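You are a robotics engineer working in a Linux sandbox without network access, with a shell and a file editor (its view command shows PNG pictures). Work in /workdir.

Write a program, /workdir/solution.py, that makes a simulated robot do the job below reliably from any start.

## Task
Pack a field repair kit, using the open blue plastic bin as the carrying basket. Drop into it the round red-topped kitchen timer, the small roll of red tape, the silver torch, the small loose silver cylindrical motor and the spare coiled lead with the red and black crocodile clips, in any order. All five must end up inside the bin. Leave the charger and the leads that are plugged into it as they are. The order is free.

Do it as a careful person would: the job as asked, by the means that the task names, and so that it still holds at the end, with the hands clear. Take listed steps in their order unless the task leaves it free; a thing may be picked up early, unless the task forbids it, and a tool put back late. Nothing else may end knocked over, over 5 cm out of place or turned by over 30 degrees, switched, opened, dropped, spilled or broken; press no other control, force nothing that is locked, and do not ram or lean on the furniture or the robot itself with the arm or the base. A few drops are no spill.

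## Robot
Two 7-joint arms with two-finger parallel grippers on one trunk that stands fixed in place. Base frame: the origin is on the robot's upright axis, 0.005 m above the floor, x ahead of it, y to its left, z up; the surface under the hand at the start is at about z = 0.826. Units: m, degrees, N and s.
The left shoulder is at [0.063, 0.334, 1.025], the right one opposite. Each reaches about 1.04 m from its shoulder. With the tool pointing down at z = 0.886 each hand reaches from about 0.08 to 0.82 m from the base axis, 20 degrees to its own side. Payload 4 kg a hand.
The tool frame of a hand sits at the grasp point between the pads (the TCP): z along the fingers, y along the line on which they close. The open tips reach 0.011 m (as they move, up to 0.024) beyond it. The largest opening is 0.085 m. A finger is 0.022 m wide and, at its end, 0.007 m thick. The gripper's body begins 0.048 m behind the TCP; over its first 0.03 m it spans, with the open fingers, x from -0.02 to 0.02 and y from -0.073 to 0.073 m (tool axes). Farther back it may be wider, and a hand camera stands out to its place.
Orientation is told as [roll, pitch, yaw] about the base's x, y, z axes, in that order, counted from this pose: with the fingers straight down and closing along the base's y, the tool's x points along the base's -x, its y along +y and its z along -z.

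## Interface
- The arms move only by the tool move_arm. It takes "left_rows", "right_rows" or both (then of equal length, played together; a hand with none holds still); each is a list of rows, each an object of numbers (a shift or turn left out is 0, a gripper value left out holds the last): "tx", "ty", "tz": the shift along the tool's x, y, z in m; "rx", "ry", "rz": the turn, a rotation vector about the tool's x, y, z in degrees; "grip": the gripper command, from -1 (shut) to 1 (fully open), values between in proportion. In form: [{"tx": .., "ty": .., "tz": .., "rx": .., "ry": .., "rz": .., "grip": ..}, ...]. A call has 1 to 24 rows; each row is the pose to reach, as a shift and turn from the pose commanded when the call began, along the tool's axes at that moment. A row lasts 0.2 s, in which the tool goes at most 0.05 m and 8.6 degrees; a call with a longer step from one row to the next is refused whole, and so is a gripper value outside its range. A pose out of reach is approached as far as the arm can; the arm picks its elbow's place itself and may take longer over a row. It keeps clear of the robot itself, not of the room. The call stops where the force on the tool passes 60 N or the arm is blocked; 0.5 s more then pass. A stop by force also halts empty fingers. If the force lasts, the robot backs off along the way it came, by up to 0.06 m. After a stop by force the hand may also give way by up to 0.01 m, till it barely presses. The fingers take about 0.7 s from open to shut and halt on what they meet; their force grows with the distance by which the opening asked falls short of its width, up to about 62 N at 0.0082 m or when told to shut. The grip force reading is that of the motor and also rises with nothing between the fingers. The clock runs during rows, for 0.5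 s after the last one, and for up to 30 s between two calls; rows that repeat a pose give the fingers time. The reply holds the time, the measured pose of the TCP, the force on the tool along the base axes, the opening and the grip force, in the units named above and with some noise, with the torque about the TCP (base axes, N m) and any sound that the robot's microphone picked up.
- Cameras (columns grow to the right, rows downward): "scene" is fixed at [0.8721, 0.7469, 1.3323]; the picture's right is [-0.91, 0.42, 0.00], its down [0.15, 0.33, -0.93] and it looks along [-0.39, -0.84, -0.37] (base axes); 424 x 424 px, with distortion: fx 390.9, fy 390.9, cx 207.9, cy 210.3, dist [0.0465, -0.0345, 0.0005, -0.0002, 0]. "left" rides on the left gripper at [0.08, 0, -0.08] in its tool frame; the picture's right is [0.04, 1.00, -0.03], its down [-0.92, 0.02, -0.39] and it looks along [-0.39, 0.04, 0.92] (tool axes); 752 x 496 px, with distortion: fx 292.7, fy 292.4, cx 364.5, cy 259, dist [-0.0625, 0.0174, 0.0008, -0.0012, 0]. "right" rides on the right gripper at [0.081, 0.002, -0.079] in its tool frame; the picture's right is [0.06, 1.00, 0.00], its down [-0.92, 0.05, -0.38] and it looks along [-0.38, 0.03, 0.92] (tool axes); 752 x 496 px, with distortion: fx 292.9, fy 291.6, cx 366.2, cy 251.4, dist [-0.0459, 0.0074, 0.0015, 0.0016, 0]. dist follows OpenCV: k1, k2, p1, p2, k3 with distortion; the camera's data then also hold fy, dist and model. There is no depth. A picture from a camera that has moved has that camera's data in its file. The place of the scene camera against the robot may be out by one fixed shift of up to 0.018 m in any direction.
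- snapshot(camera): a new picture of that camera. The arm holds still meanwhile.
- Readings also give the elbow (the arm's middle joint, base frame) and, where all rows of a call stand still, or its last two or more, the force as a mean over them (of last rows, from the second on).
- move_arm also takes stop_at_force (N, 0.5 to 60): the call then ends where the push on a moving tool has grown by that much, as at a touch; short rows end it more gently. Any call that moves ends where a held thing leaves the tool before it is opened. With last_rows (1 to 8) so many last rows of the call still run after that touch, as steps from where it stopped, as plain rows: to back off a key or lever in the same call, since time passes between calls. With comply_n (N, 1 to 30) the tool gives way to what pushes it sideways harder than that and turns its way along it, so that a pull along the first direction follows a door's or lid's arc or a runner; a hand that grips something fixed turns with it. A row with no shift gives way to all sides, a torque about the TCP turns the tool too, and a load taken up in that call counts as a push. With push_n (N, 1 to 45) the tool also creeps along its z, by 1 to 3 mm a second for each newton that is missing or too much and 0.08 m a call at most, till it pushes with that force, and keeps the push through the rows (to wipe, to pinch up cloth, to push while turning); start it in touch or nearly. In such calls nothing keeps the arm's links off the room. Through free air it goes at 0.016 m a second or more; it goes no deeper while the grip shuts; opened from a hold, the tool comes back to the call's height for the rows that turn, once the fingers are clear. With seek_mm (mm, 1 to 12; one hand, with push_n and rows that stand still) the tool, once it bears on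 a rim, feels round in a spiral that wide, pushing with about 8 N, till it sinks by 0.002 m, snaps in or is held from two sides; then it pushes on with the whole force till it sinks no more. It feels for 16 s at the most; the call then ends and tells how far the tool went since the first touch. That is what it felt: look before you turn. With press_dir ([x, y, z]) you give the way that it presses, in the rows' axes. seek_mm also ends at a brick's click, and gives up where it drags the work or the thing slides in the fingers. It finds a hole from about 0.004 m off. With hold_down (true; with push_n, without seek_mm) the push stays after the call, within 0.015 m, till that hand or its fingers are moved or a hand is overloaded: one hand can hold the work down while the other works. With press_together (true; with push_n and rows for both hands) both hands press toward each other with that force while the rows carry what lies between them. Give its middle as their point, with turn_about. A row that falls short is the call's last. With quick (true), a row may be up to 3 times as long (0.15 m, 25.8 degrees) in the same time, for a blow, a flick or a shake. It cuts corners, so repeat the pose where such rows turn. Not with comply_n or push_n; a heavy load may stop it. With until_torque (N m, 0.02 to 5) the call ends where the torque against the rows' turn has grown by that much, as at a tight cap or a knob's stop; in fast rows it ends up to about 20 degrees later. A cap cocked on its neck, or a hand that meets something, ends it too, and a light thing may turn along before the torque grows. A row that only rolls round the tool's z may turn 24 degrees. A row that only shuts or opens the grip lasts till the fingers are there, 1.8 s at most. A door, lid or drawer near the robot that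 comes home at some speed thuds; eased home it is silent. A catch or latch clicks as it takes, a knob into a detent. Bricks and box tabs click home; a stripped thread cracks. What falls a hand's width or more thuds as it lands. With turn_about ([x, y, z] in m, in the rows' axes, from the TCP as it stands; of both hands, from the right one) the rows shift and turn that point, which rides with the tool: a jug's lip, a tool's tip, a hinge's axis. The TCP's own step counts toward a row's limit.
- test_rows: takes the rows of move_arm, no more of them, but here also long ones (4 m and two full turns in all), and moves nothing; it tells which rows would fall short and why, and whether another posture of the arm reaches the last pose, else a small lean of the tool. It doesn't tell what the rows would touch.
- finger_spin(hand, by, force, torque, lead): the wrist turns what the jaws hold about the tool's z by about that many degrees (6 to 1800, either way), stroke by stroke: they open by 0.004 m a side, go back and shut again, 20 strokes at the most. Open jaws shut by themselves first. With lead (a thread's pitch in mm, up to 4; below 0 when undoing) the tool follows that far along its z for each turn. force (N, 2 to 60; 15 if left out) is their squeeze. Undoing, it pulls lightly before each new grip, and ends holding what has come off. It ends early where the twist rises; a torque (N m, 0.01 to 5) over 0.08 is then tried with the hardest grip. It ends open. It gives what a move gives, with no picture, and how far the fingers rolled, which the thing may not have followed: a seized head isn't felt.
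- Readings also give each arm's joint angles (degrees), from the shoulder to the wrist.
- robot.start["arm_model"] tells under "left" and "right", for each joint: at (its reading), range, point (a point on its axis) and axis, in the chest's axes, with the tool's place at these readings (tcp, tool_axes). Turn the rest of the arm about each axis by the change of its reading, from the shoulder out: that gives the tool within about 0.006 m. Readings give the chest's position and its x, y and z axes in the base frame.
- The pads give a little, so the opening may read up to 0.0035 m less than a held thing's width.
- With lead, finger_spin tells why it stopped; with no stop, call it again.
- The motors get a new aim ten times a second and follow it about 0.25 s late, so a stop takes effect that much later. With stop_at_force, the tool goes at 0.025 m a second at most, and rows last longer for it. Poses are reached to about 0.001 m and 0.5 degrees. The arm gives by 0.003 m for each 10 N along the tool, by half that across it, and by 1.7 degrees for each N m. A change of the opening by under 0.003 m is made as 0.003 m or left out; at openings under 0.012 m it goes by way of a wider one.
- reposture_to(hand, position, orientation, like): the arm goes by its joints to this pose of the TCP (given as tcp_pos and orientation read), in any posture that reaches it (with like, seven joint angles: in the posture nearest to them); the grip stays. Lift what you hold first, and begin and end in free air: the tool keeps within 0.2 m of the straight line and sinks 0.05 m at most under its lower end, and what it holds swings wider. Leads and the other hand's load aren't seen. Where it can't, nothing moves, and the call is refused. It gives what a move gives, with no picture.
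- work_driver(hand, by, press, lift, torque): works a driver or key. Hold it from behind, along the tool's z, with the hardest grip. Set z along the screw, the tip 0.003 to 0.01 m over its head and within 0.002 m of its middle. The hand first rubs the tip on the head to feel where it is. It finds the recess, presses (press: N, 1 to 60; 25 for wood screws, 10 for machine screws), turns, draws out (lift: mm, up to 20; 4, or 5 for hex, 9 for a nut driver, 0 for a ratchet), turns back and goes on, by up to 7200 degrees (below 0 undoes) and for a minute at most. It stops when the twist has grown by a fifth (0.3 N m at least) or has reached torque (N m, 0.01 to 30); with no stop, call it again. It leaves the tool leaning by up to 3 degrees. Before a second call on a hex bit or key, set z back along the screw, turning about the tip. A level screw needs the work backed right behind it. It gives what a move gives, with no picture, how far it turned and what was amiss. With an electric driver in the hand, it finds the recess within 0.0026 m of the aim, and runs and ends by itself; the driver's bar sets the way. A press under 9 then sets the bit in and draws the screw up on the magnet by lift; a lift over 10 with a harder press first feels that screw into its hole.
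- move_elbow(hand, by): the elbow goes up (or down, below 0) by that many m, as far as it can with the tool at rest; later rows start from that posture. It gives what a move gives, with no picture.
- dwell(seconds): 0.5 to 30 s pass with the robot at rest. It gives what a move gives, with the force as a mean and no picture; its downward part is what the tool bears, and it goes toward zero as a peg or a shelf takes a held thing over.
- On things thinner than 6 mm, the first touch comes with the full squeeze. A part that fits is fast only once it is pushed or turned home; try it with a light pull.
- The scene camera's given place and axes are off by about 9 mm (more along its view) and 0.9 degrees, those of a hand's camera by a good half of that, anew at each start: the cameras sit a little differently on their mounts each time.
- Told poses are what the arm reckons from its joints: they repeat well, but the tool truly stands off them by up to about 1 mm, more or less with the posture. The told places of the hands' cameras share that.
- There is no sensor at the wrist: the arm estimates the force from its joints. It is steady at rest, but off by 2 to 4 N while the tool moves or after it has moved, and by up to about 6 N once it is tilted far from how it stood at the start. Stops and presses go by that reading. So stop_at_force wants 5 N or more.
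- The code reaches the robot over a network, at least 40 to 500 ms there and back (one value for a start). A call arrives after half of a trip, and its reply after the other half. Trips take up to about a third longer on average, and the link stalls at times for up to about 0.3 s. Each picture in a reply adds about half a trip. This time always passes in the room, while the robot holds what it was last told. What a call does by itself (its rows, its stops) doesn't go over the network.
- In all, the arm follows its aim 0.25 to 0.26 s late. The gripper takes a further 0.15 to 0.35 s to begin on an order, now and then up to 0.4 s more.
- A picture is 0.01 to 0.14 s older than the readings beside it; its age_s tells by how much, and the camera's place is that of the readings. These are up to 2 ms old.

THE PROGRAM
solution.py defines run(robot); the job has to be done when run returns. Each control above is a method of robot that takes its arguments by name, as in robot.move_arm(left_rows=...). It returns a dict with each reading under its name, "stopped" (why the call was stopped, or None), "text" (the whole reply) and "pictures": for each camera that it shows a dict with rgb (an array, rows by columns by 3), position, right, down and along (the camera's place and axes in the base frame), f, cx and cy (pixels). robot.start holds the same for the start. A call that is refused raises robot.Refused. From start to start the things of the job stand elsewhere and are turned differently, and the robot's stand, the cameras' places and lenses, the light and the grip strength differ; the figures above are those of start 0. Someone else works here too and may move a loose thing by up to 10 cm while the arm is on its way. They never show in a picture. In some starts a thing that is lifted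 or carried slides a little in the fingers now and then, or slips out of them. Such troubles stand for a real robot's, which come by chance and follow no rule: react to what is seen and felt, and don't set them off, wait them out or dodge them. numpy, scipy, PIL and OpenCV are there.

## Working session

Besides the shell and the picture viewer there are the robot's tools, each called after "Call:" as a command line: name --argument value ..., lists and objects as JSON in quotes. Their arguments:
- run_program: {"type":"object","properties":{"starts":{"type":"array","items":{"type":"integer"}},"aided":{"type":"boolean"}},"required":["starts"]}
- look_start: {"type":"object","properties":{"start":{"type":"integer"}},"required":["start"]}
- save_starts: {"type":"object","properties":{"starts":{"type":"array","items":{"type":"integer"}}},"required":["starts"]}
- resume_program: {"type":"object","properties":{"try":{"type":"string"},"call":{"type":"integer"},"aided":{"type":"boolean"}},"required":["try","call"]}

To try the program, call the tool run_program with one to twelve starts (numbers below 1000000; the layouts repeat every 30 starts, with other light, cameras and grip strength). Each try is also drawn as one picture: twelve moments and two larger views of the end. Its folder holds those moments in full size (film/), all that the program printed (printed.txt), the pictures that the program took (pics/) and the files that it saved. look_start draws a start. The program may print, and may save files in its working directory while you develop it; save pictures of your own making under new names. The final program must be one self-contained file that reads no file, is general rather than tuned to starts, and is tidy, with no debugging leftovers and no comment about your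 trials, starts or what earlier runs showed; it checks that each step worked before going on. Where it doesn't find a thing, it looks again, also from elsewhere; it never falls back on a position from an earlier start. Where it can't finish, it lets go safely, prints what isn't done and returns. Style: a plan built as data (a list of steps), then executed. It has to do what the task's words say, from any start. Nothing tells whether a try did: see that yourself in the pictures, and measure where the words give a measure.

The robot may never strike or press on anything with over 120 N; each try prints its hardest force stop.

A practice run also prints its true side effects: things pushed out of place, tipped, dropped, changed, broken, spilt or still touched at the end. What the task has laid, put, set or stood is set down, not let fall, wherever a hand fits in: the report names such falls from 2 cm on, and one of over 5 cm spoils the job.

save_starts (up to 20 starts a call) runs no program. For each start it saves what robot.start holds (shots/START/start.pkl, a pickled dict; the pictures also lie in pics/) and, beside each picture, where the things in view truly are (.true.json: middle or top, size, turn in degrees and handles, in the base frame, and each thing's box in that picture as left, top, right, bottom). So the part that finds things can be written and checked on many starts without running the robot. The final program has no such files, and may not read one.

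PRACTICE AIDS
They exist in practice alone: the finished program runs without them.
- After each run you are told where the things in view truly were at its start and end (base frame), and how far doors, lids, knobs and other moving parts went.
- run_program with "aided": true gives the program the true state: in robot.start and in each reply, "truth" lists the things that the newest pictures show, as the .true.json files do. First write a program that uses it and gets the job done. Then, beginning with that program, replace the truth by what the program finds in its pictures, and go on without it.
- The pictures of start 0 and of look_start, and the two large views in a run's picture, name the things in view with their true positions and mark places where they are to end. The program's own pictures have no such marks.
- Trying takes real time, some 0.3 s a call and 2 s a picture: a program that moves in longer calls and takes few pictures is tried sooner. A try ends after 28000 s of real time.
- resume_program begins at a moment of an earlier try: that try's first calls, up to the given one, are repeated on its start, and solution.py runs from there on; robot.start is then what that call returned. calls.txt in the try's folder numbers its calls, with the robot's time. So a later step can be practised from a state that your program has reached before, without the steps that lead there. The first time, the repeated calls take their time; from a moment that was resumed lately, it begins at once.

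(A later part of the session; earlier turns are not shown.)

View /workdir/bin028.png

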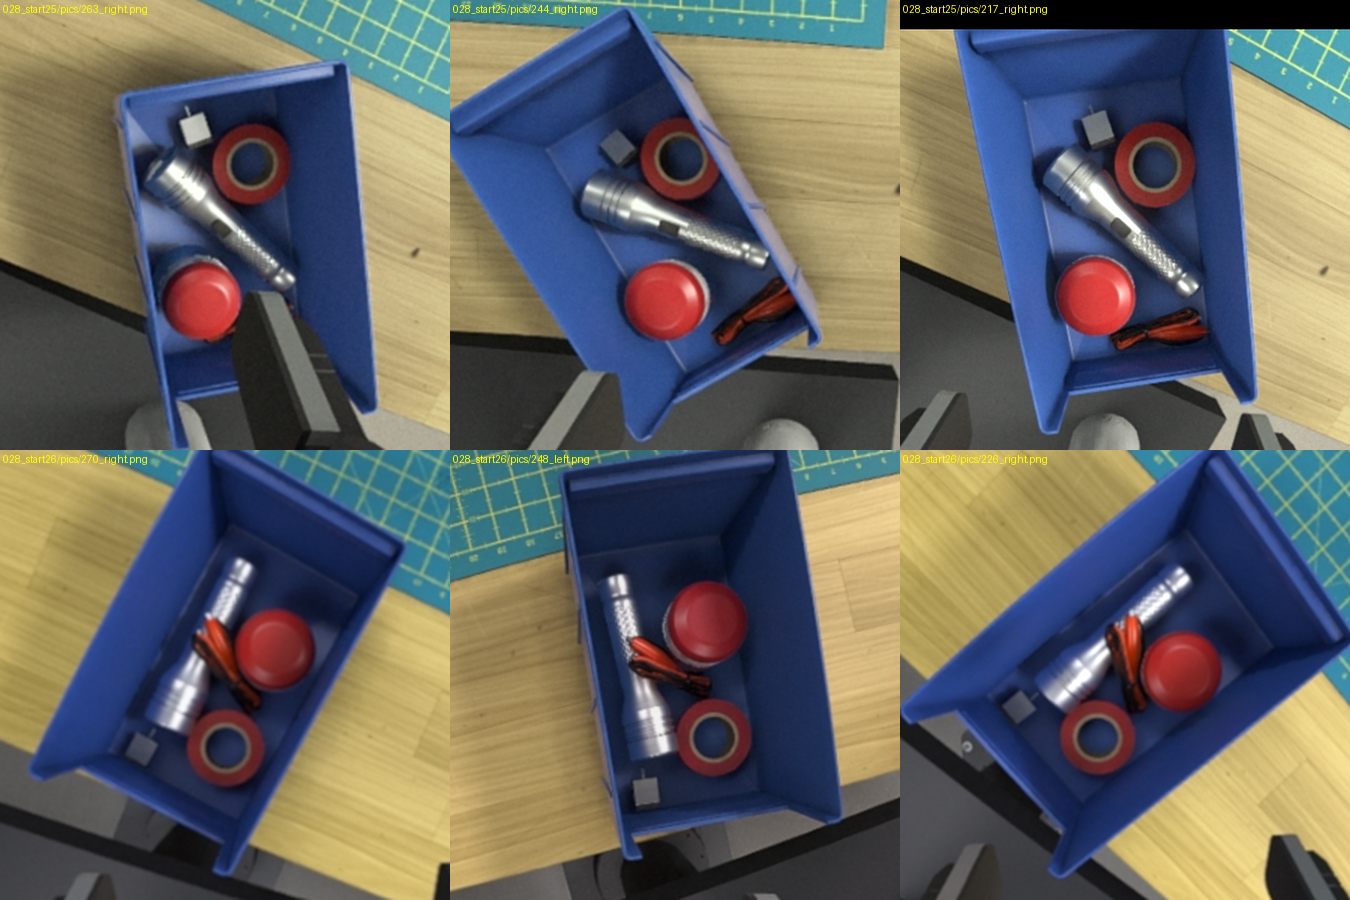

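Call:
resume_program --try "027_start23" --call 220 --aided true

```text
start 23: the program crashed; ended at 432 s after 0 calls; force stops 0; side effects: none; picture: runs/029_start23/film.png
truly, at the start (base frame, m): crocodile clip lead middle [0.745, -0.152, 0.77], turned -96.0 degrees; parts bin middle [0.355, -0.092, 0.819], turned -71.0 degrees; torch middle [0.462, 0.148, 0.781], turned 63.0 degrees; kitchen timer middle [0.652, 0.199, 0.78], turned 63.0 degrees; insulating tape middle [0.545, -0.459, 0.772], turned 3.0 degrees; spare flywheel motor middle [0.557, -0.177, 0.771], turned -126.0 degrees; timer dial middle [0.652, 0.199, 0.809], turned to 0.0 degrees (shut 0.0, open 355.0); yellow pack main plug middle [0.64, 0.104, 0.767], turned 65.0 degrees; marker pen middle [0.585, 0.285, 0.772], turned -84.0 degrees; charge current dial middle [0.666, -0.055, 0.794], turned to 50.0 degrees (shut 0.0, open 250.0); yellow pack black wire middle [0.686, 0.074, 0.769]; dart magazine middle [0.612, -0.333, 0.774], turned -101.0 degrees; yellow pack red wire middle [0.689, 0.076, 0.769]; yellow pack balance plug middle [0.693, 0.104, 0.766], turned -1.0 degrees; yellow pack black balance wire middle [0.695, 0.067, 0.765]; yellow pack yellow balance wire middle [0.696, 0.067, 0.765]
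truly, at the end (base frame, m): crocodile clip lead middle [0.378, -0.103, 0.79], turned 156.0 degrees; parts bin middle [0.355, -0.092, 0.819], turned -71.0 degrees; torch middle [0.361, -0.094, 0.784], turned 51.0 degrees; kitchen timer middle [0.307, -0.088, 0.781], turned -3.0 degrees; insulating tape middle [0.425, -0.092, 0.773], turned -64.0 degrees; spare flywheel motor middle [0.287, -0.147, 0.772], turned 104.0 degrees; timer dial middle [0.307, -0.088, 0.81], turned to 0.0 degrees (shut 0.0, open 355.0); black crocodile clip middle [0.372, -0.121, 0.781], turned to -0.0 degrees (shut 0.0, open 16.0); red crocodile clip middle [0.38, -0.122, 0.78], turned to -0.0 degrees (shut 0.0, open 16.0)
truly, parts that move: timer dial turns from 0 (shut) to 355 (open) degrees: 0 at the start, 0 to 0 on the way, 0 at the end; charge current dial turns from 0 (shut) to 250 (open) degrees: 50 at the start, 50 to 50 on the way, 50 at the end; rev button slides from 0 (shut) to 1 (open) mm: -0 at the start, -0 to -0 on the way, -0 at the end; left flywheel turns from 0 (shut) to 360 (open) degrees: 0 at the start, 0 to 0 on the way, 0 at the end; right flywheel turns from 0 (shut) to 360 (open) degrees: 0 at the start, 0 to 0 on the way, 0 at the end; cell button slides from 0 (shut) to 1 (open) mm: -0 at the start, -0 to -0 on the way, -0 at the end; upper feed lip turns from 0 (shut) to 10 (open) degrees: -0 at the start, -0 to -0 on the way, -0 at the end; charger box lid turns from 0 (shut) to 170 (open) degrees: -0 at the start, -0 to -0 on the way, -0 at the end
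Traceback (most recent call last):
  File "solution.py", line 1625, in run
    job = Job(robot)
  File "solution.py", line 1307, in __init__
    self.arms = [Arm(robot, hand) for hand in ("left", "right")]
                 ~~~^^^^^^^^^^^^^
  File "solution.py", line 922, in __init__
    self.camera = Camera(robot, hand)
                  ~~~~~~^^^^^^^^^^^^^
  File "solution.py", line 329, in __init__
    red, blue, light = tints(robot.start["pictures"][name]["rgb"])
                             ~~~~~~~~~~~~~~~~~~~~~~~^^^^^^
KeyError: 'left'
```

View /workdir/runs/029_start23/film.png

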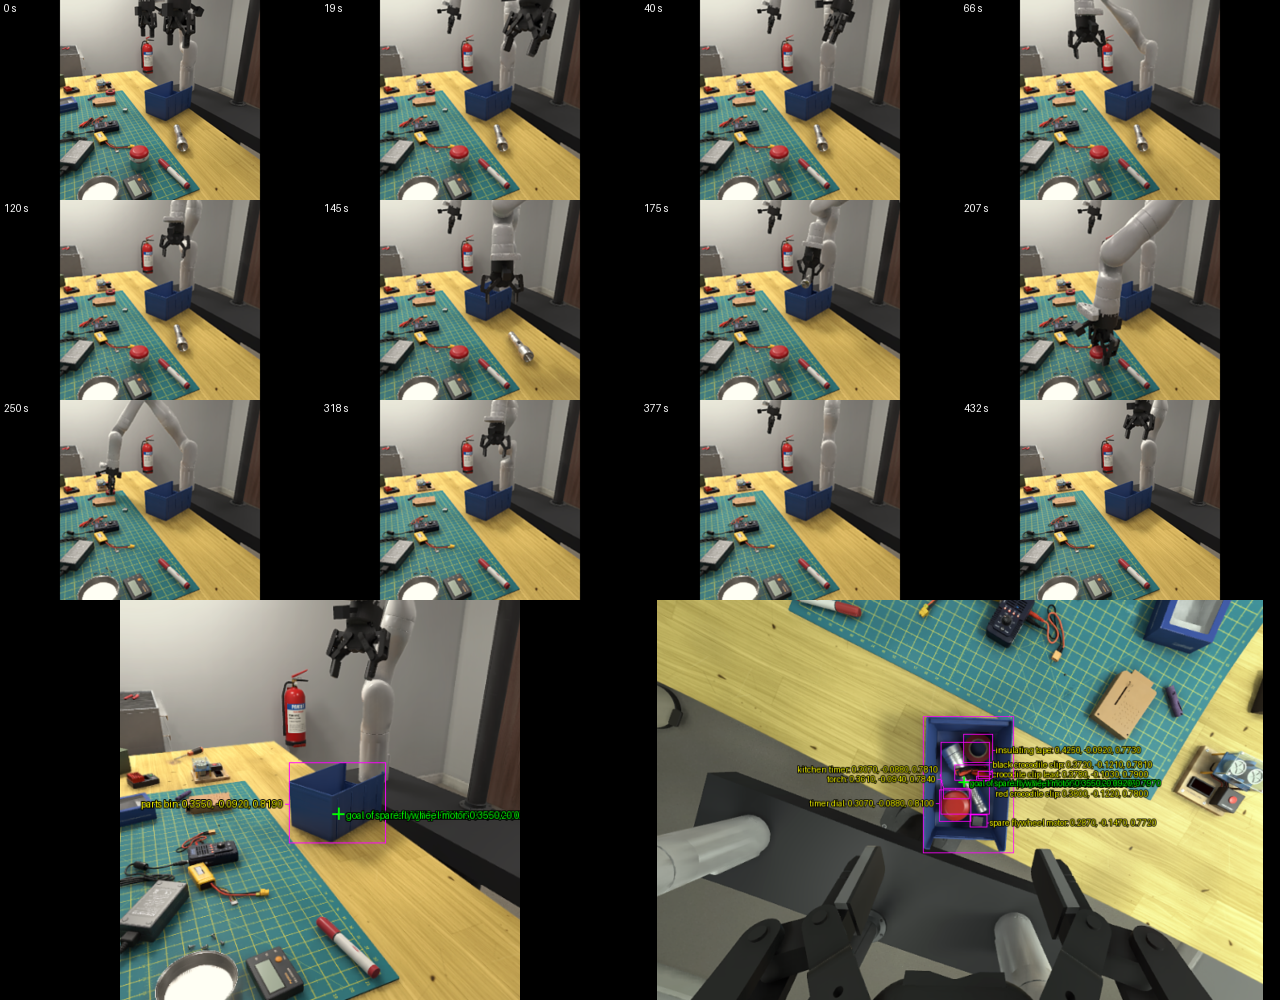

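```bash
cd /workdir && md5sum solution.py runs/027_start20/solution.py runs/028_start29/solution.py; grep -n "open(\|truth\|imwrite\|\.save(\|pickle\|json" solution.py; grep -n "print(" solution.py; tail -45 solution.py; for d in runs/027_* runs/028_*; do echo "== $d"; cat $d/printed.txt; done
```

```text
8068c187fca9986ba1cac61700345bf1  solution.py
8068c187fca9986ba1cac61700345bf1  runs/027_start20/solution.py
8068c187fca9986ba1cac61700345bf1  runs/028_start29/solution.py
839:            cells = footprint(self.grid, body)
844:def footprint(grid, body, margin=0.0):
878:        taken &= ~footprint(grid, thing.body, 0.002 + 4 * thing.size[2] ** 2)
1149:    walls = Relief(obstacles.grid, obstacles.heights * footprint(obstacles.grid, box.envelope())).grown(0.002)
1620:            print(step.action, *arguments, "-", trouble)
1630:    print(f"Not done, not in the bin: {', '.join(missing)}." if missing else "All five things are in the bin.")
            if item.state == PACKED:
                item.doubt = 0.0
                if self.search(item, self.candidates(item, views, BENCH, FAR_DOUBT)):
                    item.state = ON_BENCH

    def withdraw(self):
        for arm in self.arms:
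            self.park(arm)


@dataclass
class Step:
    action: str             # a method of Job
    tries: int
    kind: str = None
    vital: bool = False     # without it, the later steps can't be taken


PLAN = [Step("survey", 3, vital=True),
        *(Step("pack", 7, kind) for kind in KIT),
        Step("review", 2),
        *(Step("pack", 3, kind) for kind in KIT),
        Step("withdraw", 3)]


def attempt(job, step):
    """Tries a step until it has worked; tells whether it has."""
    arguments = [step.kind] if step.kind else []
    for _ in range(step.tries):
        try:
            job.settle(step.kind)
            getattr(job, step.action)(*arguments)
            return True
        except (Setback, job.robot.Refused) as trouble:
            print(step.action, *arguments, "-", trouble)
    return False


def run(robot):
    job = Job(robot)
    for step in PLAN:
        if not attempt(job, step) and step.vital:
            break
    missing = [item.kind for item in job.items.values() if item.state != PACKED]
    print(f"Not done, not in the bin: {', '.join(missing)}." if missing else "All five things are in the bin.")
== runs/027_start20
All five things are in the bin.
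== runs/027_start21
All five things are in the bin.
== runs/027_start22
All five things are in the bin.
== runs/027_start23
pack torch - it is no longer seen at its place
All five things are in the bin.
== runs/027_start24
pack torch - the fingers no longer hold it
pack torch - it left the hand and is not in the bin
pack torch - it is no longer seen at its place
pack torch - the fingers no longer hold it
pack torch - it left the hand and is not in the bin
pack tape - the fingers no longer hold it
pack tape - it left the hand and is not in the bin
All five things are in the bin.
== runs/028_start25
pack torch - it is no longer seen at its place
pack timer - stopped in row 10 (left hand): the held thing left the tool; the commanded pose is now the measured one
pack timer - it left the hand and is not in the bin
All five things are in the bin.
== runs/028_start26
pack torch - the fingers no longer hold it
pack timer - stopped in row 10 (left hand): the held thing left the tool; the commanded pose is now the measured one
pack timer - it left the hand and is not in the bin
pack tape - stopped in row 8 (right hand): the held thing left the tool; the commanded pose is now the measured one
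pack tape - it left the hand and is not in the bin
All five things are in the bin.
== runs/028_start27
All five things are in the bin.
== runs/028_start28
pack torch - the fingers no longer hold it
pack torch - it left the hand and is not in the bin
All five things are in the bin.
== runs/028_start29
pack torch - the fingers no longer hold it
pack torch - it left the hand and is not in the bin
All five things are in the bin.
```

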